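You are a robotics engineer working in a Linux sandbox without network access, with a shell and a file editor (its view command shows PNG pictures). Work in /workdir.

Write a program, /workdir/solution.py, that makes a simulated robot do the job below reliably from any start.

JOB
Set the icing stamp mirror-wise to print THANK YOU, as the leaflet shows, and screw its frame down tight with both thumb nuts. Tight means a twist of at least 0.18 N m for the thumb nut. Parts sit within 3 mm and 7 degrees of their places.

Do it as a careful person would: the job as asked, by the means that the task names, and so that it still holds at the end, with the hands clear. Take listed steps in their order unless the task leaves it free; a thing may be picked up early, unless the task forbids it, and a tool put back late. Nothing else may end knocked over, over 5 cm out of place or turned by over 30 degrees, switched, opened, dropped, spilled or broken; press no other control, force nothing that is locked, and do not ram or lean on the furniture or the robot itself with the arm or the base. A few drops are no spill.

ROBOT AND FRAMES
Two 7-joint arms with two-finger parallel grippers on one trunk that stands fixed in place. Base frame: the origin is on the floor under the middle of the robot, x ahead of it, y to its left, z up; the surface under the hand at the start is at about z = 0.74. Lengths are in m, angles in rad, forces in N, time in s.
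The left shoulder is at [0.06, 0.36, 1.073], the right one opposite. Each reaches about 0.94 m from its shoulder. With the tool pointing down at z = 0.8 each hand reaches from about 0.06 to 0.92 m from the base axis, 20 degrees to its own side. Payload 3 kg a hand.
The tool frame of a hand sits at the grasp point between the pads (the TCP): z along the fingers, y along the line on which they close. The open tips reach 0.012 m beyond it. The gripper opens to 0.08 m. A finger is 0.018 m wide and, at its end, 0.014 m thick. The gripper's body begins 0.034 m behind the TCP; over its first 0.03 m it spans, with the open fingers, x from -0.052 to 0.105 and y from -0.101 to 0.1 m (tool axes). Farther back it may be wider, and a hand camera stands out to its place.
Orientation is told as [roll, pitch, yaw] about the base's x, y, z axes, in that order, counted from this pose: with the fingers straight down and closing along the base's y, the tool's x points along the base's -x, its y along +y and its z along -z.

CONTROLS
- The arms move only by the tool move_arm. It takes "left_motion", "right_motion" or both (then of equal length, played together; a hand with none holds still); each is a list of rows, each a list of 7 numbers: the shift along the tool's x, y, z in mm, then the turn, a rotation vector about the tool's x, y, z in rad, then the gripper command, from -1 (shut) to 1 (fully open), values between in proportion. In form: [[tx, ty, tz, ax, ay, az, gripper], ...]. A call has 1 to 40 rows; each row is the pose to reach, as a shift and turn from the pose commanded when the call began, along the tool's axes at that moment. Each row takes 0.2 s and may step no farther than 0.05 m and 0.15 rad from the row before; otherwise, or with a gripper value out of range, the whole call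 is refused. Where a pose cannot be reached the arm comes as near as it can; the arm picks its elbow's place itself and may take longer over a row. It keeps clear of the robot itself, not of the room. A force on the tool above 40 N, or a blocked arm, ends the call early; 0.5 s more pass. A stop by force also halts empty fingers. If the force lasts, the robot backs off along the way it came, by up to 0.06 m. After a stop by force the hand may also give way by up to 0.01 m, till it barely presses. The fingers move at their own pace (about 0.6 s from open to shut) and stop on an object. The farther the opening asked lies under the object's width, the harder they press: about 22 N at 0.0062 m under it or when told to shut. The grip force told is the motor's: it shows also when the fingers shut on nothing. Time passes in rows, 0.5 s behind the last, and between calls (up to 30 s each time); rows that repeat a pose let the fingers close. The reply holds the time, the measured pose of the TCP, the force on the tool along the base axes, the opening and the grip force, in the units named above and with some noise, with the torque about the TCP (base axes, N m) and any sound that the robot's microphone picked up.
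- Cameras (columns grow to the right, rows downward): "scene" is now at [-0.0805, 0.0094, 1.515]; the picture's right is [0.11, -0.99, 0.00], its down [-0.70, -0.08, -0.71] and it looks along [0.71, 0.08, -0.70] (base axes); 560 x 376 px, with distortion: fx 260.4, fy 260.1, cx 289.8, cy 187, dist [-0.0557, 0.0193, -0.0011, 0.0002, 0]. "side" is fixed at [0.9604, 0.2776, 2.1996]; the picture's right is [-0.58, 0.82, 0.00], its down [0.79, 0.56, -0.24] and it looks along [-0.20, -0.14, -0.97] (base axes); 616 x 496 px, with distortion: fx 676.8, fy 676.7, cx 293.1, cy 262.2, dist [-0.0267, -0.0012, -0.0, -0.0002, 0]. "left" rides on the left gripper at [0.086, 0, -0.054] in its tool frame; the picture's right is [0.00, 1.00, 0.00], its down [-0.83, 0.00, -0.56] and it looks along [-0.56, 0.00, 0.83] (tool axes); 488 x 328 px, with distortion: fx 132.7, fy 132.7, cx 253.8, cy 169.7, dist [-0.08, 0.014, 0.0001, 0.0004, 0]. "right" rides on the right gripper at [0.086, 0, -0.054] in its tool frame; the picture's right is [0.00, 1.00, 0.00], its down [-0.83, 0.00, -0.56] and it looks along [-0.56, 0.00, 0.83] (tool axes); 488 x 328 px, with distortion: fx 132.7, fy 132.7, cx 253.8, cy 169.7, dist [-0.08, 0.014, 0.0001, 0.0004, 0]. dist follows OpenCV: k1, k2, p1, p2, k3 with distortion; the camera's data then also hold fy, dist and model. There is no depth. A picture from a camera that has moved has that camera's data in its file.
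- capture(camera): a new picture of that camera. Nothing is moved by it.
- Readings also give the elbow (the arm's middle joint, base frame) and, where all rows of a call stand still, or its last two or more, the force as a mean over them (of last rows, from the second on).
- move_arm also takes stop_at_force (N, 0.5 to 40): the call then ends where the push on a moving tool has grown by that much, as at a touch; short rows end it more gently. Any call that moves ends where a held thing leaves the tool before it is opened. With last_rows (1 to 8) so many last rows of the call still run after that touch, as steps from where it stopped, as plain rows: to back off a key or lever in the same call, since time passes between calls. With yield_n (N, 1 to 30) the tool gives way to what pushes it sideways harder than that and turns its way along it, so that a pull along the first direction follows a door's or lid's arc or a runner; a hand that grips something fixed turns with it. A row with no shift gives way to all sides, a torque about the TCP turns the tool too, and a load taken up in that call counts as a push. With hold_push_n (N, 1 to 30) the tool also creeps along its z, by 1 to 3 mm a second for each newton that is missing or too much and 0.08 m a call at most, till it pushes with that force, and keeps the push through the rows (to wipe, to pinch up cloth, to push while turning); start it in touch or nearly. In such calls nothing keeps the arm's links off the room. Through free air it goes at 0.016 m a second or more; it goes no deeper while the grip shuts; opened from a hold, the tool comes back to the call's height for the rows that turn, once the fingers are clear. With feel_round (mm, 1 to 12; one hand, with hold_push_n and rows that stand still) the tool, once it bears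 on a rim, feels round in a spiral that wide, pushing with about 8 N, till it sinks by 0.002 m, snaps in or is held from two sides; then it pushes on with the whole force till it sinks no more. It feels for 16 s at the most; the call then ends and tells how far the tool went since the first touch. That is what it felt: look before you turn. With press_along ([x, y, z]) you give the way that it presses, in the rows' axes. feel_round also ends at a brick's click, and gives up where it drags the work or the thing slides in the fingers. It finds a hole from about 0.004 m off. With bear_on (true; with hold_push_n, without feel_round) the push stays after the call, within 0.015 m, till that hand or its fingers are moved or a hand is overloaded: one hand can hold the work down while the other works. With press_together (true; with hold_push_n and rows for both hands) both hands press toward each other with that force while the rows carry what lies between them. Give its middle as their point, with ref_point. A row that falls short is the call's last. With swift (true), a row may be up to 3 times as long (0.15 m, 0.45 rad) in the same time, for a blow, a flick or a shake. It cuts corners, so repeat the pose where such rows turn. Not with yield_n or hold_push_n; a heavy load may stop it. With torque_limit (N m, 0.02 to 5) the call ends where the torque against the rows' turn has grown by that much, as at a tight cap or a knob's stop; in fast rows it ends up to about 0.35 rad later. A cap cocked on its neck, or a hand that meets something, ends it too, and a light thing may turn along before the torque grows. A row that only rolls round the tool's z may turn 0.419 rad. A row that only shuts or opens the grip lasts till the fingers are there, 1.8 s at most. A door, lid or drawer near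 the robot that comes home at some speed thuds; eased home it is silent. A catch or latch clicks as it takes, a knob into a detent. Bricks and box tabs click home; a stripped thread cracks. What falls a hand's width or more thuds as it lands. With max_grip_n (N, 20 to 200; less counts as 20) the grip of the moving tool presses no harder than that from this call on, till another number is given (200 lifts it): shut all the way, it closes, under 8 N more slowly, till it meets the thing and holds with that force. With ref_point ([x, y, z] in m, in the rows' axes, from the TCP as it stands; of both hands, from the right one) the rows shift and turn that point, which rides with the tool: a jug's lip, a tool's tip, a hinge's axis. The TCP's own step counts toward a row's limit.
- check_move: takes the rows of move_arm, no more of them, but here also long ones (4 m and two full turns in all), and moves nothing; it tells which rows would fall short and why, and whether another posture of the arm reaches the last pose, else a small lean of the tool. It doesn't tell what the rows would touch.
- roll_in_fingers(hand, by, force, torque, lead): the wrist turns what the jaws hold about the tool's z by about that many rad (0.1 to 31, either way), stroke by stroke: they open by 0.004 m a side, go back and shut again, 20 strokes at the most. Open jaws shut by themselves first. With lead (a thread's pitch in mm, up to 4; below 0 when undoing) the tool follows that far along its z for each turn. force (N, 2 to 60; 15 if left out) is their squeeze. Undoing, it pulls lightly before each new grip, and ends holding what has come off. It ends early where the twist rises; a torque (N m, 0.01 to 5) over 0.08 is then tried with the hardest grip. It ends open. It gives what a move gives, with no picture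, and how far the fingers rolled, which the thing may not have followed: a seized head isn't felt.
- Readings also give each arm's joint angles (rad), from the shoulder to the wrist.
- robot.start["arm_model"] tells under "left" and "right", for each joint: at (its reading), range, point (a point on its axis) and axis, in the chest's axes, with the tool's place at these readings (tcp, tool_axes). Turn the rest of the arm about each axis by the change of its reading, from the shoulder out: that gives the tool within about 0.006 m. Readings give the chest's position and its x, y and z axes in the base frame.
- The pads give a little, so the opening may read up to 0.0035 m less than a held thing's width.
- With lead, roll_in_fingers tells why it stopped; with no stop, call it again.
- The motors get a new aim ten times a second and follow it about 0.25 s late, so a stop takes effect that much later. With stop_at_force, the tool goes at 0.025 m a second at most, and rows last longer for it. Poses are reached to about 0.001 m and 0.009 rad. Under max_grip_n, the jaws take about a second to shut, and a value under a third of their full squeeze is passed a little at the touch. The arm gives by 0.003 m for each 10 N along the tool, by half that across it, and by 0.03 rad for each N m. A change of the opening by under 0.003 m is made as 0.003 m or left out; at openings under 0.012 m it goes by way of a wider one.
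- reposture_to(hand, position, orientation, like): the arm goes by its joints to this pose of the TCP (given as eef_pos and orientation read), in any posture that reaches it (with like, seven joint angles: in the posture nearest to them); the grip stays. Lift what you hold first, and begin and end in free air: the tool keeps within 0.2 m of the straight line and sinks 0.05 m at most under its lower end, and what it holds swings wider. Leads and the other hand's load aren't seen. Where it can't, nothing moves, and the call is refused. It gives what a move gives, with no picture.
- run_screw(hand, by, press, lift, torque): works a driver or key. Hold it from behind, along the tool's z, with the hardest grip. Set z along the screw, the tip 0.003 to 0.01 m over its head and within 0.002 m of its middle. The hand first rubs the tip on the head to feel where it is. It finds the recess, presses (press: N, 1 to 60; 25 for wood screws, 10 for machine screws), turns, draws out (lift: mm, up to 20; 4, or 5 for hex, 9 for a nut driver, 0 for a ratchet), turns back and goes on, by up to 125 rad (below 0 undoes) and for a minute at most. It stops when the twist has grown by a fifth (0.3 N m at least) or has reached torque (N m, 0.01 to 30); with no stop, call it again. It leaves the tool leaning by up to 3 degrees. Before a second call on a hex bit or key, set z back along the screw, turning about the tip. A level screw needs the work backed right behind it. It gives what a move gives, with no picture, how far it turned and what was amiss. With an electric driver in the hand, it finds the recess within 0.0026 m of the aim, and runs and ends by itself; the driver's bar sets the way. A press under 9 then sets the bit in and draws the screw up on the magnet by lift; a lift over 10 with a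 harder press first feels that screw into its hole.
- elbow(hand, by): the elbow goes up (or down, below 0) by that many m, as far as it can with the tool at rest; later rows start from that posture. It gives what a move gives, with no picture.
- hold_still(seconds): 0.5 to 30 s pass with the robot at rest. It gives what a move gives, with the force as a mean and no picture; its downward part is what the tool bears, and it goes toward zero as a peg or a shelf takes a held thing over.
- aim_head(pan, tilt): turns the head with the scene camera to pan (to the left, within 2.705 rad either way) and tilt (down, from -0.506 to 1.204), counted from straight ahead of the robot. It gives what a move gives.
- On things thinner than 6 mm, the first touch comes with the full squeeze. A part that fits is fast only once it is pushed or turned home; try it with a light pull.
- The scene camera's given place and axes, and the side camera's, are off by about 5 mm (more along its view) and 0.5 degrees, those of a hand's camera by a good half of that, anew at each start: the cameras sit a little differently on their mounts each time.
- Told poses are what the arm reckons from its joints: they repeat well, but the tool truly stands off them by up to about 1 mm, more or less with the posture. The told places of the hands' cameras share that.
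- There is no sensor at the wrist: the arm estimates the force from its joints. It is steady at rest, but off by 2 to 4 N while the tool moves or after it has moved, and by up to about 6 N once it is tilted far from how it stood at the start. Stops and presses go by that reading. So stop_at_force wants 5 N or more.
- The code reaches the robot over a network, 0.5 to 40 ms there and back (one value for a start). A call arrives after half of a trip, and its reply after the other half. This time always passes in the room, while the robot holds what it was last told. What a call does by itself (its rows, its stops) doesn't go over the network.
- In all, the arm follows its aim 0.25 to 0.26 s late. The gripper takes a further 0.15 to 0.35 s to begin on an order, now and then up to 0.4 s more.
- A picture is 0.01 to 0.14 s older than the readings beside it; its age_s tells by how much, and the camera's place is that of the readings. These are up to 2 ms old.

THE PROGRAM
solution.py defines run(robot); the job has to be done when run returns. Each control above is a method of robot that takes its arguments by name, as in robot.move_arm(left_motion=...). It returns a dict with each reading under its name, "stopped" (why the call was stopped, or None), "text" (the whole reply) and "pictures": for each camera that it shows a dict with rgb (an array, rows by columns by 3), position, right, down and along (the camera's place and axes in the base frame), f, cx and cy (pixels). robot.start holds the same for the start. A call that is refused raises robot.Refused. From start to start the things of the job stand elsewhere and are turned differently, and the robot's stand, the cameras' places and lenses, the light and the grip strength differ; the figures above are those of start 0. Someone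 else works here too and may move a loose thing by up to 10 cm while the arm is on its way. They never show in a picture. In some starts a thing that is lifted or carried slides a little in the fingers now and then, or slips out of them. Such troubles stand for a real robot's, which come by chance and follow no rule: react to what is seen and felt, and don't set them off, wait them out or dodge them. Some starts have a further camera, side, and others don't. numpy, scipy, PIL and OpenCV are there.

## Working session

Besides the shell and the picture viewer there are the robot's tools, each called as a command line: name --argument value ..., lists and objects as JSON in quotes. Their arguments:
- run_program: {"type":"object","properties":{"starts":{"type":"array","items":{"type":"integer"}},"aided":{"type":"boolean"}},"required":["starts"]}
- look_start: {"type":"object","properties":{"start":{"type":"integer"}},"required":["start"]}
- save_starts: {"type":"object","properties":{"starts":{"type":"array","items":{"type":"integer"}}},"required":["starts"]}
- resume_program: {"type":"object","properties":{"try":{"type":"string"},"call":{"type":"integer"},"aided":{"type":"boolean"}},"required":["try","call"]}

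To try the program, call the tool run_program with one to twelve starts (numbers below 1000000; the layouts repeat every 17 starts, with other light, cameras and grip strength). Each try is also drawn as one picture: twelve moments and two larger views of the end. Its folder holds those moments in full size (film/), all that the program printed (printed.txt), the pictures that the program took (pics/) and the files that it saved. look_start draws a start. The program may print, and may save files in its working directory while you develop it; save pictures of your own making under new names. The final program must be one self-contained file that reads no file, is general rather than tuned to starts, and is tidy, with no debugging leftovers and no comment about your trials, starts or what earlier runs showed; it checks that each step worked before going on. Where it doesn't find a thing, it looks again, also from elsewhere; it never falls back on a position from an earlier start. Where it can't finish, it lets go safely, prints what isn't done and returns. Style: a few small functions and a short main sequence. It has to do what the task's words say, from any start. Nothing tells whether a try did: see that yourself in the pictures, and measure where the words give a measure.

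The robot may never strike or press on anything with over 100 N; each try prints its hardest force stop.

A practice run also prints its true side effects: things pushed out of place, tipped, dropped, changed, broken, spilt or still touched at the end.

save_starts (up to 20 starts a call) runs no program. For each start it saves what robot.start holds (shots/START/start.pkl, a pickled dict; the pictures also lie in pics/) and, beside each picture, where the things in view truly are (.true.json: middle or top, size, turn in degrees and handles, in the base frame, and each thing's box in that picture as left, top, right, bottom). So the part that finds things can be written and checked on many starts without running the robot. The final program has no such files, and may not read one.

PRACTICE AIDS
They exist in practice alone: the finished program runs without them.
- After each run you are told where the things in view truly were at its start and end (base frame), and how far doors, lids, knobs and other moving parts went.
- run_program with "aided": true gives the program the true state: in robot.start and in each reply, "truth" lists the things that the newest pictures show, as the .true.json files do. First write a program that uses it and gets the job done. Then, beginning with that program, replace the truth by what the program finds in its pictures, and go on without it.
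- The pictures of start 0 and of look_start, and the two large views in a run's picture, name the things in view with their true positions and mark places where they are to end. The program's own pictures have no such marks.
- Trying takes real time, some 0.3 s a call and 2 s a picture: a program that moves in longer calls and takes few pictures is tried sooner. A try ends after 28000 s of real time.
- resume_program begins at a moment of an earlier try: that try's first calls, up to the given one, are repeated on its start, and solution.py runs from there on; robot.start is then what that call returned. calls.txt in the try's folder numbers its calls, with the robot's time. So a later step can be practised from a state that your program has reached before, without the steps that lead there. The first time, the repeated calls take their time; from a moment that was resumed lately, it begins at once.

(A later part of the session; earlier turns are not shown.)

```bash
cd /workdir && cat src/c_see.py
```

```text
# ---------------------------------------------------------------- seeing

def gradient(image):
    return (cv2.Sobel(image, -1, 1, 0) + 1j * cv2.Sobel(image, -1, 0, 1)) / 8


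class View:
    """A picture from a hand's camera. The mount holds that camera's measured error."""

    def __init__(self, picture, position, mount, blinds):
        self.rgb = np.asarray(picture["rgb"], np.float32)
        self.told = pose(position, np.array([picture[k] for k in ("right", "down", "along")]).T)
        self.focus = picture["f"], picture.get("fy", picture["f"])
        self.centre = complex(picture["cx"], picture["cy"])
        self.lens = picture.get("dist", np.zeros(5))
        self.mount, self.blinds = mount, blinds

    @property
    def pose(self):
        return self.told @ step(self.mount)

    def project(self, points):
        """Where points appear, as column + 1j * row."""
        T = self.pose
        local = (points - T[:3, 3]) @ T[:3, :3]
        depth = np.maximum(local[..., 2], 1e-3)
        x, y = local[..., 0] / depth, local[..., 1] / depth
        k1, k2, p1, p2, k3 = self.lens
        r2 = x * x + y * y
        bend = 1 + r2 * (k1 + r2 * (k2 + r2 * k3))
        u = x * bend + 2 * p1 * x * y + p2 * (r2 + 2 * x * x)
        v = y * bend + 2 * p2 * x * y + p1 * (r2 + 2 * y * y)
        return self.focus[0] * u + 1j * self.focus[1] * v + self.centre

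    def holds(self, pixels, margin=4):
        rows, columns = self.rgb.shape[:2]
        return (pixels.real > margin) & (pixels.real < columns - margin) & (pixels.imag > margin) & (pixels.imag < 0.78 * rows)

    @lru_cache(maxsize=48)
    def channel(self, colour, blur):
        return cv2.GaussianBlur(self.rgb @ np.float32(colour), (0, 0), blur)

    @lru_cache(maxsize=32)
    def slope(self, colour, blur):
        """Which way a colour grows at each pixel, as a complex number that is about 1 long at an edge."""
        slope = gradient(self.channel(colour, blur))
        return slope / np.hypot(abs(slope), np.float32(2.5 / blur))

    def plan(self, points):
        """The logarithm of the colours seen at a grid of points, and where they are in sight."""
        pixels = self.project(points)
        colours = cv2.remap(self.rgb, np.float32(pixels.real), np.float32(pixels.imag), cv2.INTER_LINEAR)
        return np.log(colours + 12), self.holds(pixels) & ~hidden(self.pose[:3, 3], points, self.blinds)


def outline(view, edges, T):
    """How a part's edges should look at the pose(s) T: their pixels, their normals toward the
    brighter side, their length in pixels (0 where out of sight) and how sure that side is."""
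    eye = (carry(inverse(T), view.pose[None, :3, 3]))
    sight = unit(eye - edges.points)
    first, second = dot(sight, edges.first), dot(sight, edges.second)
    pixels = view.project(carry(T, edges.points))
    tangent = (view.project(carry(T, edges.points + edges.along * MM)) - pixels) / MM
    normal = 1j * tangent / (abs(tangent) + 1e-9)
    across = np.cross(edges.along, sight)
    inward = -np.sign(dot(across, edges.first + edges.second))
    rise_1, rise_2 = T[..., 2, :3] @ edges.first.T, T[..., 2, :3] @ edges.second.T
    crease = np.minimum(first, second) > 0
    shade = np.sign(dot(across, edges.first - edges.second)) * (rise_1 - rise_2)
    side = np.where(crease, shade, inward)
    sure = np.where(crease, np.minimum(abs(shade), 1), 1)
    seen = (np.maximum(first, second) > 0.05) & view.holds(pixels) & ~hidden(eye, edges.points, edges.blinds)
    seen &= ~crease | ((edges.colour == LIGHT) & (np.minimum(first, second) > 0.25))
    return pixels, normal * np.where(side < 0, -1, 1), abs(tangent) * edges.length * seen, sure


def find_edges(view, shape, T, radius, others):
    """Searches across each edge of a shape for the step in the picture."""
    found = []
    for edges in shape.parts:
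        pixels, normal, length, sure = outline(view, edges, T)
        keep = (length > 0) & ~hidden(view.pose[:3, 3], carry(T, edges.points), view.blinds + others)
        offsets = np.arange(-radius - 0.75, radius + 0.8, 0.25)
        probes = pixels[keep, None, None] + normal[keep, None, None] * (offsets[:, None] + 1j * np.arange(-1, 2))
        profile = ndimage.map_coordinates(view.channel(edges.colour, 0.6), [probes.imag, probes.real],
                                          order=1, mode="nearest").mean(-1)
        slope = profile[:, 4:] - profile[:, :-4]
        slope = np.where(sure[keep, None] < 0.4, abs(slope), slope)
        peak = (slope[:, 1:-1] > slope[:, :-2]) & (slope[:, 1:-1] >= slope[:, 2:])
        merit = np.where(peak, slope[:, 1:-1], 0) * np.exp(-(offsets[3:-3] / radius) ** 2)
        best, index = merit.argmax(1), np.arange(len(merit))
        a, b, c = (slope[index, best + k] for k in range(3))
        shift = offsets[3:-3][best] + 0.125 * np.clip((a - c) / np.minimum(a - 2 * b + c, -1e-6), -1, 1)
        weight = (merit.max(1) > 0) * b * b / (b * b + 25) * np.minimum(length[keep], 3) / 3
        found.append((edges.points[keep], pixels[keep] + shift * normal[keep], normal[keep], weight))
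    return [np.concatenate(column) for column in zip(*found)]


def solve(residuals, weights, scale, slack):
    """A robust least-squares step. The slack tells how far each unknown is likely to be off."""
    base = residuals(np.zeros(len(slack)))
    jacobian = np.array([(residuals(0.01 * row) - base) / 0.01 for row in np.diag(slack)]).T
    change = np.zeros(len(slack))
    for _ in range(6):
        weight = weights / (1 + ((base + jacobian @ change) / scale) ** 2)
        change = -np.linalg.solve(jacobian.T @ (jacobian * weight[:, None]) + np.eye(len(slack)),
                                  jacobian.T @ (weight * base))
    return change * slack


FREE = np.array([0.01, 0.01, 0.01, 0.3, 0.3, 0.3])
FLAT = FREE * [1, 1, 0, 0, 0, 1]
PINCHED = FREE * [1, 0, 1, 0.1, 1, 0]
COARSE_TO_FINE = (8, 5, 3, 2, 1.5)


def refine(views, shape, T, slack=FREE, others=(), radii=(4, 3, 2, 1.5)):
    """Fits a shape's pose to the edges in the views."""
    for radius in radii:
        matches = [find_edges(view, shape, T, radius, list(others)) for view in views]

        def residuals(change):
            moved = T @ step(change)
            return np.concatenate([((view.project(carry(moved, points)) - pixels) / normal).real
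                                   for view, (points, pixels, normal, _) in zip(views, matches)])

        T = T @ step(solve(residuals, np.concatenate([match[3] for match in matches]), radius / 4, slack))
    return T


def mount_error(views, poses):
    """How a camera truly sits on its hand, from the poses that the block seems to have in its views."""
    relative = [inverse(view.pose) @ T for view, T in zip(views, poses)]
    level = pose([*poses[0][:2, 3], BLOCK_TOP], spin(heading(poses[0])))

    def residuals(change):
        errors = [inverse(level @ step(change[6:])) @ view.told @ step(change[:6]) @ T
                  for view, T in zip(views, relative)]
        return np.concatenate([np.r_[E[:3, 3] / (0.4 * MM), rotvec(E[:3, :3]) / 0.002] for E in errors])

    return solve(residuals, 1, 3, np.r_[[2.5 * MM] * 3, [0.004] * 3, FLAT])[:6]


def plane(x_span, y_span, z, cell):
    x, y = np.meshgrid(np.arange(*x_span, cell), np.arange(*y_span, cell), indexing="ij")
    return np.stack([x, y, np.full_like(x, z)], -1)


def spot_slab(views, colour, half, z):
    """Roughly where an oblong of a colour lies, with its long side across the robot."""
    cell = 4 * MM
    grid = plane((0.4, 1.0), (-0.56, 0.6), z, cell)
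    plans = [view.plan(grid) for view in views]
    seen = sum(sight for _, sight in plans)
    tint = sum((colours @ colour) * sight for colours, sight in plans) / np.maximum(seen, 1)
    tint = np.float32(np.where(seen, tint, np.median(tint[seen > 0])))
    extent = np.hypot(*half) + 0.02
    offsets = plane((-extent, extent), (-extent, extent), 0, cell)
    best = -np.inf, None
    for yaw in np.radians(np.arange(-135, -44, 2.5)):
        outside = (abs(offsets @ spin(yaw))[..., :2] - half).max(-1)
        inner, outer = (outside < 0) & (outside > -0.016), (outside > 0) & (outside < 0.012)
        match = cv2.filter2D(tint, -1, np.float32(inner / inner.sum() - outer / outer.sum()))
        cell_index = np.unravel_index(match.argmax(), match.shape)
        if match[cell_index] > best[0]:
            best = match[cell_index], pose(grid[cell_index], spin(yaw))
    return best[1]


def agreement(views, shape, poses, shifts=np.zeros((1, 3)), blur=0.7):
    """How well the edges in the views bear out each pose at each shift, from about 0 to 1."""
    def flat(pixels):
        return np.int32(np.round(pixels.imag) * slope.shape[1] + np.round(pixels.real))

    score, total = 0, 1e-9
    for view, edges in itertools.product(views, shape.parts):
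        pixels, normal, length, sure = outline(view, edges, poses)
        centre = poses[0, :3, 3]
        moves = view.project(centre + shifts) - view.project(centre)
        slope = view.slope(edges.colour, blur)
        row, column = np.nonzero(length)
        spots, index = np.unique(np.round(pixels[row, column]), return_inverse=True)
        field = slope.take(flat(spots)[:, None] + flat(moves), mode="clip")
        for power, share in ((1, 0.6 * sure), (2, 1 - 0.6 * sure)):
            weights = (length * share)[row, column] * normal[row, column] ** power
            for part in (np.real, np.imag):
                template = np.bincount(row * len(spots) + index, part(weights), len(poses) * len(spots))
                score = score + np.float32(template).reshape(len(poses), -1) @ part(field ** power).copy()
        total = total + length.sum(1, keepdims=True)
    return score / total


def directions(count):
    """Directions spread evenly over the sphere, from straight up to straight down."""
    z, angle = np.linspace(1, -1, count), np.arange(count) * np.pi * (3 - 5 ** 0.5)
    return np.c_[np.sqrt(1 - z * z) * np.cos(angle), np.sqrt(1 - z * z) * np.sin(angle), z]


TILE_TURNS = np.array([rot(swing(UP, d)) @ spin(a) for d in directions(170) for a in np.arange(12) * np.pi / 12])
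NUT_TURNS = np.array([rot(swing(UP, d)) for d in directions(300)[:165]])
CUBE_TURNS = [pose(rotation=rot(swing(UP, d)) @ spin(a)) for d in (*np.eye(3), *-np.eye(3)) for a in (0, np.pi / 2)]
NEAR = np.array(list(itertools.product(range(-8, 9, 2), range(-8, 9, 2), range(-9, 10, 3)))) * MM
WIDE = np.array(list(itertools.product(range(-21, 22, 3), range(-21, 22, 3), range(-8, 9, 4)))) * MM


def guesses(views, kind, turns, centre, shifts):
    """A thing's best place near a point for each of some attitudes, with its score, the best first."""
    scores = agreement(views, SHAPES[kind], pose(centre, turns), shifts, blur=1.6)
    return [(scores[k].max(), kind, pose(centre + shifts[scores[k].argmax()], turns[k]))
            for k in np.argsort(-scores.max(1))[:8]]


def best_fit(views, options, count, others):
    """Fits the most promising of some guesses and gives the best of them as merit, kind and pose."""
    fits = [(kind, refine(views, SHAPES[kind], T, others=others, radii=(3, 2, 1.5)))
            for _, kind, T in sorted(options, key=lambda option: -option[0])[:count]]
    return max(((merit(views, kind, T), kind, T) for kind, T in fits), key=lambda fit: fit[0])


def busy_spots(views):
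    """Where the views show edges of several directions close together, as small things have them."""
    grid = plane((0.46, 0.96), (-0.56, 0.6), BOARD_TOP + 8 * MM, 1.5 * MM)
    total, weights = 0, 1e-9
    for view in views:
        colours, sight = view.plan(grid)
        slope = gradient(cv2.GaussianBlur(colours[..., 0], (0, 0), 0.8))
        square = slope ** 2 / (abs(slope) ** 2 + 0.06 ** 2)
        edges, real, imaginary = (cv2.GaussianBlur(part.copy(), (0, 0), 6) for part in (abs(square), square.real, square.imag))
        ray = view.pose[:3, 3] - grid
        weight = cv2.erode(np.uint8(sight), np.ones((21, 21))) * np.maximum(unit(ray)[..., 2] - 0.55, 0) ** 2
        total, weights = total + weight * np.sqrt(abs(edges - np.hypot(real, imaginary))), weights + weight
    busy = total / weights * (weights > 0.03)
    peaks = (busy == ndimage.maximum_filter(busy, 15)) & (busy > 0.5)
    return grid[peaks][np.argsort(-busy[peaks])]


def best_views(views, point, count):
    """The views that show a point from nearest by."""
    def distance(view):
        eye = view.pose[:3, 3]
        clear = view.holds(view.project(point), 25) and not hidden(eye, point + CORNERS * 0.015, view.blinds).any()
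        return np.linalg.norm(eye - point) + (not clear)
    return [view for view in sorted(views, key=distance)[:count] if distance(view) < 1]


def ink_mismatch(views, T):
    """How far the colours in the views speak against a tile's letter being on the face that T says."""
    face = plane((-7 * MM, 8 * MM), (-7 * MM, 8 * MM), 0, 2 * MM)
    plain = np.concatenate([carry(turn, face + 10 * MM * UP) for turn in CUBE_TURNS[::2] if turn[2, 2] < 0.5])
    inked = face * [0.8, 0.9, 0] + 12.3 * MM * UP
    tints = []
    for points in (plain, inked):
        tints.append([])
        for view in views:
            colours, sight = view.plan(carry(T, points))
            sight &= ~hidden(view.pose[:3, 3], carry(T, points), placed(T, TILE_BOXES[:2]))
            tints[-1].extend((colours[..., 0] - colours[..., 2])[sight])
    stray, ink = (np.clip(abs(np.array(tint) - np.median(tints[0] or [0])) / 0.2 - 0.6, 0, 1) for tint in tints)
    return (stray.sum() + np.maximum(0, 0.45 * len(ink) - ink.sum()) * 3) / max(len(stray) + len(ink), 1)


GLYPH_GRID = plane((-8.75 * MM, 9 * MM), (-8.75 * MM, 9 * MM), 12.5 * MM, 0.5 * MM)
GLYPHS = {name: cv2.GaussianBlur(cv2.resize(glyph_picture(name), (36, 36), interpolation=cv2.INTER_AREA) / 255, (0, 0), 1)
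          for name in STROKES}


def likeness(views, glyph, T):
    """How much a tile's face looks like a glyph, in shade and in tint, in the view that faces it best."""
    view = max(views, key=lambda view: unit(view.pose[:3, 3] - T[:3, 3]) @ T[:3, 2])
    red, green, blue = view.plan(carry(T, GLYPH_GRID))[0].reshape(-1, 3).T
    tint = red - blue if glyph == "heart" else blue - red
    return np.mean([np.corrcoef(ink + 1e-6 * np.arange(len(ink)), GLYPHS[glyph].ravel())[0, 1] for ink in (-green, tint)])


def yellowness(views, T):
    """How yellow the views are where a nut would be, from 0 to 1."""
    body = carry(T, np.c_[ring(9 * MM, 12), np.zeros(12)])[None]
    return np.clip(2 * np.median([view.plan(body)[0] @ YELLOW for view in views]) - 0.8, 0, 1)


def merit(views, kind, T):
    fit = agreement(views, SHAPES[kind], T[None]).item()
    if kind == "cube":
        return fit
    if kind == "nut":
        return fit * yellowness(views, T)
    return fit - ink_mismatch(views, T) + (1.5 * (likeness(views, kind, T) - 0.65) if kind in GLYPHS else 0)


def best_glyph(views, turns, centre, shifts, others):
    options = [guess for glyph in GLYPHS for guess in guesses(views, glyph, turns, centre, shifts)[:3]]
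    return best_fit(views, options, 12, others)


def recognise(views, centre, shifts, others=()):
    """The nut or tile near a point. A tile whose glyph does not face up is of the kind "tile"."""
    nut = best_fit(views, guesses(views, "nut", NUT_TURNS, centre, shifts), 3, others)
    if nut[0] > 0.55:
        return nut
    turns = spin(np.arange(36) * np.pi / 18)
    standing = best_glyph(views, turns, centre, shifts, others)
    if standing[0] > 0.85:
        return standing
    cube = best_fit(views, guesses(views, "cube", TILE_TURNS, centre, shifts), 6, others)[2]
    loose = best_fit(views, [(0, "tile", cube @ turn) for turn in CUBE_TURNS], len(CUBE_TURNS), others)
    fits = [best_fit(views, guesses(views, "tile", turns @ rest, centre, shifts), 2, others) for rest in RESTS[1:]]
    if 0.2 < tilt(loose[2]) < 1.1:
        fits.append(best_glyph(views, loose[2][:3, :3] @ turns[::9], centre, shifts, others))
    return max([nut, loose, standing, *fits], key=lambda fit: fit[0])
```

```bash
cd /workdir && cat src/d_move.py src/e_plan.py
```

```text
# ---------------------------------------------------------------- moving

CRUISE = 0.835  # With the grasp point this high, a hand and its load clear everything on the table.

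# A shut hand in its tool frame.
FINGER = [box((-9.5, 9.5), (0, 14.5), (-8, 12.3)), box((-9.5, 9.5), (0, 27), (-40, -8))]
FINGERS = FINGER + placed(pose(rotation=spin(np.pi)), FINGER)
PALM = [box((-35, 35), (-102, 102), (-70, -34)), box((-54, -35), (-60, 60), (-80, -44))]
CAMERA = [box((35, 106), (-40, 40), (-85, -49))]
HAND_CORNERS = corners_of(FINGERS + PALM + CAMERA)

Posture = namedtuple("Posture", "wrist roll bend")


class Trouble(Exception):
    """A step did not work out."""


class Failure(Exception):
    """A step did not work out, however often it was tried."""


def tool(position, yaw=0.0, lean=(0, 0, 0)):
    return pose(position, rot(lean) @ spin(yaw) @ DOWN)


def lean_and_yaw(T):
    lean = swing(-UP, T[:3, 2])
    return lean, heading(rot(-lean) @ T[:3, :3] @ DOWN)


def raised(T, height=CRUISE):
    """Tool poses, lifted to where the whole hand is clear of the things on the table."""
    lowest = carry(T, HAND_CORNERS)[..., 2].min(-1)
    lift = np.maximum(np.maximum(height - T[..., 2, 3], 0.806 - lowest), 0)
    return moved(T, np.multiply.outer(lift, UP))


class Arm:
    """One arm with its gripper and camera."""

    def __init__(self, robot, name):
        self.robot, self.name, self.side = robot, name, 1 if name == "left" else -1
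        self.readings = robot.start
        self.shoulder = np.add(robot.start["chest position"], robot.start["arm_model"][name]["point"][1])
        self.eye = carry(inverse(self.at), robot.start["pictures"][name]["position"])
        self.room = 0.52 if name == "left" else 0.7  # How far the room is free to its side, at the least.
        self.aim, self.opening, self.mount = self.at, 0.08, np.zeros(6)

    def read(self, what):
        return self.readings[f"{self.name}_{what}"]

    @property
    def at(self):
        return pose(self.read("eef_pos"), Rotation.from_euler("xyz", self.read("orientation")).as_matrix() @ DOWN)

    @property
    def hand(self):
        """The fingers and the palm as they stand."""
        fingers = [Box(moved(T, [0, np.sign(T[1, 3]) * self.read("width") / 2, 0]), half) for T, half in FINGERS]
        return placed(self.at, fingers + PALM)

    def posture(self, T):
        """The wrist's centre, the last joint's angle and the wrist's bend at tool poses, with the elbow up."""
        x, z = T[..., :3, 0], T[..., :3, 2]
        flange = T[..., :3, 3] - 0.207 * z
        forearm = flange - self.shoulder
        for _ in range(3):
            offset = unit(forearm - z * dot(forearm, z)[..., None])
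            line = flange - 0.088 * offset - self.shoulder
            length = np.linalg.norm(line, axis=-1, keepdims=True)
            along, under = line / length, unit(line * line[..., 2:] / length ** 2 - UP)
            dip = 0.21 + np.arccos(np.minimum((length ** 2 + 0.0476) / (0.786 * length), 1))
            forearm = along * np.cos(dip) + under * np.sin(dip)
        roll = self.side * np.arctan2(dot(z, np.cross(offset, x)), -dot(offset, x))
        bend = dot(z, under * np.cos(dip) - along * np.sin(dip))
        return Posture(self.shoulder + line, wrap(roll + np.pi / 4) - np.pi / 4, bend)

    def overreach(self, wrist):
        return np.maximum(np.linalg.norm(wrist - self.shoulder, axis=-1) - 0.715, 0)

    def strain(self, T):
        """How far, in about mm, tool poses lie beyond what the arm can do, or near the wall or a flip of the wrist."""
        wrist, roll, bend = self.posture(T)
        excesses = [self.overreach(wrist) / MM, (0.865 - wrist[..., 2]) / MM, 30 * (self.side * wrist[..., 1] + 0.2 - self.room),
                    100 * (abs(roll + np.pi / 4) - 2.74 + 0.3 * np.hypot(T[..., 0, 2], T[..., 1, 2])), 20 * (0.15 - bend)]
        return np.maximum(excesses, 0).sum(0)

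    def path(self, T):
        """Even steps to a pose, turning the way that the last joint allows."""
        (lean, yaw), (end_lean, end_yaw) = lean_and_yaw(self.aim), lean_and_yaw(T)
        joint = self.read("joint angles")[6]
        roll = self.side * (self.posture(T).roll - joint - wrap(self.posture(self.aim).roll - joint))
        turn, shift = roll + wrap(end_yaw - yaw - roll), T[:3, 3] - self.aim[:3, 3]
        count = 1 + int(max(np.linalg.norm(shift) / 0.035, np.hypot(np.linalg.norm(end_lean - lean), turn) / 0.125))
        share = np.arange(1, count + 1)[:, None] / count
        return tool(self.aim[:3, 3] + share * shift, yaw + share[:, 0] * turn, lean + share * (end_lean - lean))

    def play(self, poses, **options):
        """Moves through poses and tells whether it got to the last."""
        for first in range(0, len(poses), 22):
            steps = inverse(self.aim) @ poses[first:first + 22]
            rows = np.c_[steps[:, :3, 3] / MM, rotvec(steps[:, :3, :3]), np.full(len(steps), self.opening / 0.04 - 1)]
            self.readings = self.robot.move_arm(**{f"{self.name}_motion": rows.tolist()}, **options)
            self.aim = self.aim @ steps[-1]
            if self.readings["stopped"] or apart(self.aim, self.at) > 0.008:
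                self.aim = self.at
                return False
        return True

    def go(self, T, **options):
        return self.play(self.path(T), **options)

    def grip(self, opening):
        self.opening = opening
        self.play(self.aim[None])

    def roll(self, by, **options):
        """Turns a nut with the fingers and tells whether it came to a stop."""
        self.readings = self.robot.roll_in_fingers(hand=self.name, by=by, lead=np.sign(by) * THREAD_PITCH, **options)
        self.aim, self.opening = self.at, self.read("width") if self.read("width") > 0.03 else 0
        return bool(self.readings["stopped"])

    def rise(self):
        if self.aim[2, 3] < CRUISE - 0.015:
            if not self.go(raised(self.aim)) and self.readings["stopped"]:
                raise Trouble(f"the {self.name} hand was stopped as it rose: {self.readings['stopped']}")
            if apart(self.aim, self.at) > 2 * MM:
                self.aim = self.at

    def mind_elbow(self):
        """Raises an elbow that has drifted to one side. Tells for how many rows it will then keep off the wall."""
        across = unit(np.cross(UP, self.posture(self.at).wrist - self.shoulder))
        if abs(across @ (self.read("elbow") - self.shoulder)) > 0.025:
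            self.readings = self.robot.elbow(hand=self.name, by=0.3)
        return int(np.clip((self.room - 0.11 - self.side * self.read("elbow")[1]) / 0.013, 3, 12))

    def untangle(self):
        """Goes up and then, by the joints, back to the posture that the arm had at first."""
        self.go(raised(self.aim, 0.95))
        position, orientation, like = (self.robot.start[f"{self.name}_{what}"] for what in ("eef_pos", "orientation", "joint angles"))
        with suppress(self.robot.Refused):
            self.readings = self.robot.reposture_to(hand=self.name, position=position, orientation=orientation, like=like)
        self.aim = self.at

    def travel(self, T):
        """Rises, goes across to a pose in free air and comes to rest there."""
        self.rise()
        if abs(self.read("joint angles")[4]) > 2:
            self.untangle()
        poses = raised(self.path(T), 0)
        wrists = self.posture(poses).wrist
        poses[:-1, :3, 3] += (unit((self.shoulder - poses[:, :3, 3]) * [1, 1, 0]) * self.overreach(wrists)[:, None])[:-1]
        goal = poses[-1]
        while len(poses):
            leg, poses = np.split(poses, [self.mind_elbow()])
            if not self.play(leg if len(poses) else np.array([*leg, goal, goal])):
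                reason = self.readings["stopped"]
                if not reason:
                    self.untangle()
                raise Trouble(f"the {self.name} hand did not get to its place: {reason or 'a joint was at its end'}")
        if apart(self.aim, self.at) > 2 * MM:
            self.settle(goal, 2 * MM)

    def settle(self, T, tolerance=0.35 * MM):
        """Goes the short way to a pose and makes up for the arm's small misses."""
        self.go(T)
        for _ in range(3):
            if apart(T, self.at) > tolerance:
                self.aim = self.at
                self.go(T)

    def park(self):
        home = tool([0.59, self.side * min(self.room - 0.23, 0.4), 1.23])
        if apart(self.aim, home) > 0.02:
            self.travel(home)

    def look(self):
        picture = self.robot.capture(camera=self.name)["pictures"][self.name]
        return View(picture, carry(self.at, self.eye), self.mount, self.hand)

    def look_at(self, point, yaw, beyond, height):
        """A view from about the pose that has the grasp point a little beyond a point."""
        turn, ease = (grid.ravel() for grid in np.meshgrid(np.arange(-2, 3) * 0.25, np.arange(20)))
        spots = [*point[:2], height] + beyond * spin(yaw + turn)[:, :, 0]
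        outward = unit((spots - self.shoulder) * [1, 1, 0]) * ease[:, None]
        poses = raised(tool(spots - 0.004 * outward, yaw + turn, 0.03 * np.cross(outward, UP)), 0)
        self.opening = 0.08
        self.travel(poses[np.argmin(10 * self.strain(poses) + ease + 20 * abs(turn))])
        return self.look()

    def look_round(self, point, stations, height):
        """Views of a point from several sides, each given by its turn from the arm's direction and the way beyond."""
        radial = np.arctan2(*(point - self.shoulder)[1::-1])
        nearer = self.read("joint angles")[6] > -1.5
        return [self.look_at(point, radial - self.side * turn, beyond, height)
                for turn, beyond in (stations if nearer else stations[::-1])]


# ---------------------------------------------------------------- planning a pick and a place

class Relief:
    """The height of everything on the table, with a small margin, as a map."""
    CELL, MARGIN = 1.5 * MM, 1.8 * MM
    GRID = plane((0.3, 1.15), (-0.75, 0.75), 2.0, CELL)

    def __init__(self, boxes):
        self.height = np.full(self.GRID.shape[:2], TABLE + self.MARGIN)
        for solid in boxes:
            window = tuple(slice(max(cells.min() - 3, 0), cells.max() + 4) for cells in self.cells(corners_of([solid])))
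            enter, leave = crossing(solid, self.GRID[window], -UP, self.MARGIN)
            self.height[window] = np.maximum(self.height[window], np.where(enter < leave, 2.0 - enter, 0))

    def cells(self, points):
        return tuple(np.clip(np.int32((points[..., k] - self.GRID[0, 0, k]) / self.CELL + 0.5), 0, size - 1)
                     for k, size in enumerate(self.GRID.shape[:2]))

    def clash(self, tools, openings):
        """The cost of how deep hands at these poses reach into something."""
        points = np.float32(HAND_POINTS + np.multiply.outer(openings, HAND_SPREAD))
        points = carry(np.float32(tools), points)
        depth = np.maximum((self.height[self.cells(points)] - points[..., 2]).max(-1), 0) / MM
        return 2 * depth + 0.5 * depth ** 2

    def free_spots(self):
        """Points on the board, and how much room there is round each."""
        bare = abs(self.height - BOARD_TOP - self.MARGIN) < MM
        room = cv2.distanceTransform(np.uint8(bare), cv2.DIST_L2, 5)[::8, ::8] * self.CELL
        return self.GRID[::8, ::8][room > 0.018] * [1, 1, 0] + BOARD_TOP * UP, room[room > 0.018]


def skin(solid, spacing):
    """Points on the faces of a box."""
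    T, half = solid
    points = np.array(list(itertools.product(*(np.linspace(-1, 1, 2 + int(2 * size / spacing)) for size in half))))
    return carry(T, points[abs(points).max(1) == 1] * half)


FINGER_SKINS = [skin(solid, spacing) for solid, spacing in zip(FINGERS, (5 * MM, 9 * MM) * 2)]
HAND_POINTS = np.concatenate(FINGER_SKINS + [skin(solid, 17 * MM) for solid in PALM + CAMERA])
HAND_SPREAD = np.zeros_like(HAND_POINTS)
HAND_SPREAD[:sum(map(len, FINGER_SKINS)), 1] = np.repeat([0.5, 0.5, -0.5, -0.5], list(map(len, FINGER_SKINS)))
PAD = np.array(list(itertools.product(np.linspace(-9, 9, 5), [0], np.linspace(-12, 12, 7)))) * MM
LEANS = np.radians(np.arange(-32, 49, 8))  # About the closing line; the camera goes up with them.

# How a small thing is handled: how far beyond the grasp point its middle lies when it is fitted, its widths
# along its axes, and the faces on which it can lie, each with the regrasps that it then still takes.
Handling = namedtuple("Handling", "depth widths faces regrasps")
TILE_HANDLING = Handling(10 * MM, np.array([20, 20, 23.5]) * MM,
                         np.array([UP, (1, 0, 0), (-1, 0, 0), (0, 0.98, -0.19), (0, -0.98, -0.19), -UP]), np.r_[0, 1, 1, 1, 1, 2])
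NUT_HANDLING = Handling(9 * MM, np.array([26.8, 26.8, 11]) * MM, np.array([UP, -UP]), np.r_[0, 0])

Grasps = namedtuple("Grasps", "tool held opening width cost")
Plan = namedtuple("Plan", "cost arm grasp release")


class Thing:
    """A loose tile or nut as it was last seen."""

    def __init__(self, merit, kind, T):
        self.merit, self.kind, self.pose = merit, kind, T

    @property
    def handling(self):
        return NUT_HANDLING if self.kind == "nut" else TILE_HANDLING

    @property
    def fitting_holds(self):
        """The two poses in the tool frame in which it can be fitted."""
        return pose(self.handling.depth * UP, DOWN @ spin([0, np.pi]))


def squared(thing, yaw):
    """How pads that close at a yaw square a thing up: by what angle, to what attitude, and along which of its axes."""
    closing, axes = spin(yaw)[:, 1], thing.pose[:3, :3]
    if thing.kind == "nut":
        z = axes[:, 2] * np.copysign(1, axes[2, 2])
        x = unit(np.cross(closing, z) + 1e-9)
        axes = np.c_[x, np.cross(z, x), z]
    k = np.argmax(abs(closing @ axes))
    turn = swing(axes[:, k] * np.sign(closing @ axes[:, k]), closing)
    return np.linalg.norm(turn), rot(turn) @ axes, k


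def grasps_of(thing, relief):
    """The ways of taking a thing from above with the closing line level, each with its cost."""
    T, handling = thing.pose, thing.handling
    level = T[:3, np.argmin(abs(T[2, :2]))] if thing.kind != "nut" or tilt(T) < 0.1 else np.cross(T[:3, 2], UP)
    lean, depth, shift, spare = (grid.ravel() for grid in np.meshgrid(
        LEANS, handling.depth + np.arange(-6, 7, 3) * MM, np.array([-5, 0, 5]) * MM, np.array([8, 13, 19]) * MM))
    found = []
    for yaw in np.arctan2(level[1], level[0]) + np.arange(32) * np.pi / 16:
        skew, axes, k = squared(thing, yaw)
        if skew > 0.5:
            continue
        tools = tool(T[:3, 3], yaw, np.outer(lean, spin(yaw)[:, 1])) @ pose(np.c_[shift, 0 * shift, -depth])
        held = inverse(tools) @ pose(T[:3, 3], axes)
        pad = carry(inverse(held), PAD)
        touch = (abs(pad) < handling.widths / 2).all(-1).mean(-1)
        on_flange = (thing.kind != "nut" and k == 1) * (pad[..., 2].min(-1) < -5 * MM)
        opening = handling.widths[k] + spare
        cost = 25 * skew ** 2 + abs(lean) + 3 * (k == 2) + 15 * on_flange - 0.1 * spare / MM + 2
        cost += 6 * (1 - touch) + 150 * np.maximum(0.17 - touch, 0) + relief.clash(tools, opening)
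        found.append((tools, held, opening, np.full(len(cost), handling.widths[k]), cost))
    grasps = Grasps(*map(np.concatenate, zip(*found)))
    return Grasps(*(column[grasps.cost < grasps.cost.min() + 60] for column in grasps))


def fitting_strain(arm, held, goals):
    return np.min([arm.strain(goal @ inverse(held)) for goal in goals], axis=0)


def plan_fitting(thing, grasps, goals, arms):
    """The best way of taking a thing straight to its place."""
    fits = np.min([abs(grasps.held - held).max((1, 2)) for held in thing.fitting_holds], axis=0) < 1e-4
    costs = np.array([grasps.cost + 1e3 * ~fits + 10 * (arm.strain(grasps.tool) + fitting_strain(arm, grasps.held, goals))
                      + 0.5 * rank for rank, arm in enumerate(arms)])
    a, g = np.unravel_index(costs.argmin(), costs.shape)
    return Plan(costs[a, g], arms[a], Grasps(*(column[g] for column in grasps)), None)


def best_spot(thing, relief, arm, release, grasp, goals, fitters):
    """Where on the board to let go of a thing, so that it is easily taken to its place from there."""
    spots, room = relief.free_spots()
    index, yaw = (grid.ravel() for grid in np.meshgrid(np.arange(len(spots)), np.arange(16) * np.pi / 8))
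    stands, lying = pose(spots[index], spin(yaw)), release @ grasp.held
    upright = stands @ pose(lying[2, 3] * UP, rot(swing(lying[:3, 2], UP)) @ lying[:3, :3])
    onward = np.min([fitter.strain(upright @ inverse(held)) + fitting_strain(fitter, held, goals)
                     + 0.1 * np.linalg.norm(spots[index] - fitter.shoulder, axis=1)
                     for fitter in fitters for held in thing.fitting_holds], axis=0)
    tools = stands @ moved(release, -lying[:3, 3] * [1, 1, 0])
    cost = 10 * arm.strain(tools) + onward + 0.02 * (np.maximum(0.05 - room[index], 0) / MM) ** 2
    short = np.argsort(cost + np.random.uniform(0, 3, len(cost)))[:1200]
    cost = cost[short] + relief.clash(tools[short], np.full(len(short), grasp.width + 16 * MM))
    return cost.min(), tools[short[cost.argmin()]]


def plan_regrasp(thing, grasps, relief, goals, arms, fitters):
    """The best way of putting a thing down on the board, turned toward upright and in easy reach."""
    best = Plan(np.inf, None, None, None)
    choices = []
    for lean, (rank, arm) in itertools.product(LEANS, enumerate(arms)):
        release = tool([0, 0, 0], 0, [0, lean, 0])
        lying = release @ grasps.held
        angles = np.arccos(np.clip(lying[:, 2, :3] @ thing.handling.faces.T, -1, 1))
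        landing = (15 * thing.handling.regrasps + 8 * angles + 200 * np.maximum(angles - 0.56, 0)).min(1)
        foot = -carry(lying, corners_of(SHAPES[thing.kind].boxes))[..., 2].min(1)
        height = np.maximum(foot, 2.2 * MM - carry(release, HAND_CORNERS)[:, 2].min())
        cost = grasps.cost + 10 * arm.strain(grasps.tool) + landing + abs(lean) + (height - foot) / MM + 0.5 * rank + 12
        g = cost.argmin()
        choices.append((cost[g], arm, Grasps(*(column[g] for column in grasps)), moved(release, height[g] * UP)))
    for cost, arm, grasp, release in sorted(choices, key=lambda choice: choice[0]):
        if cost < best.cost:
            extra, release = best_spot(thing, relief, arm, release, grasp, goals, fitters)
            best = min(best, Plan(cost + extra, arm, grasp, release), key=lambda plan: plan.cost)
    return best
```

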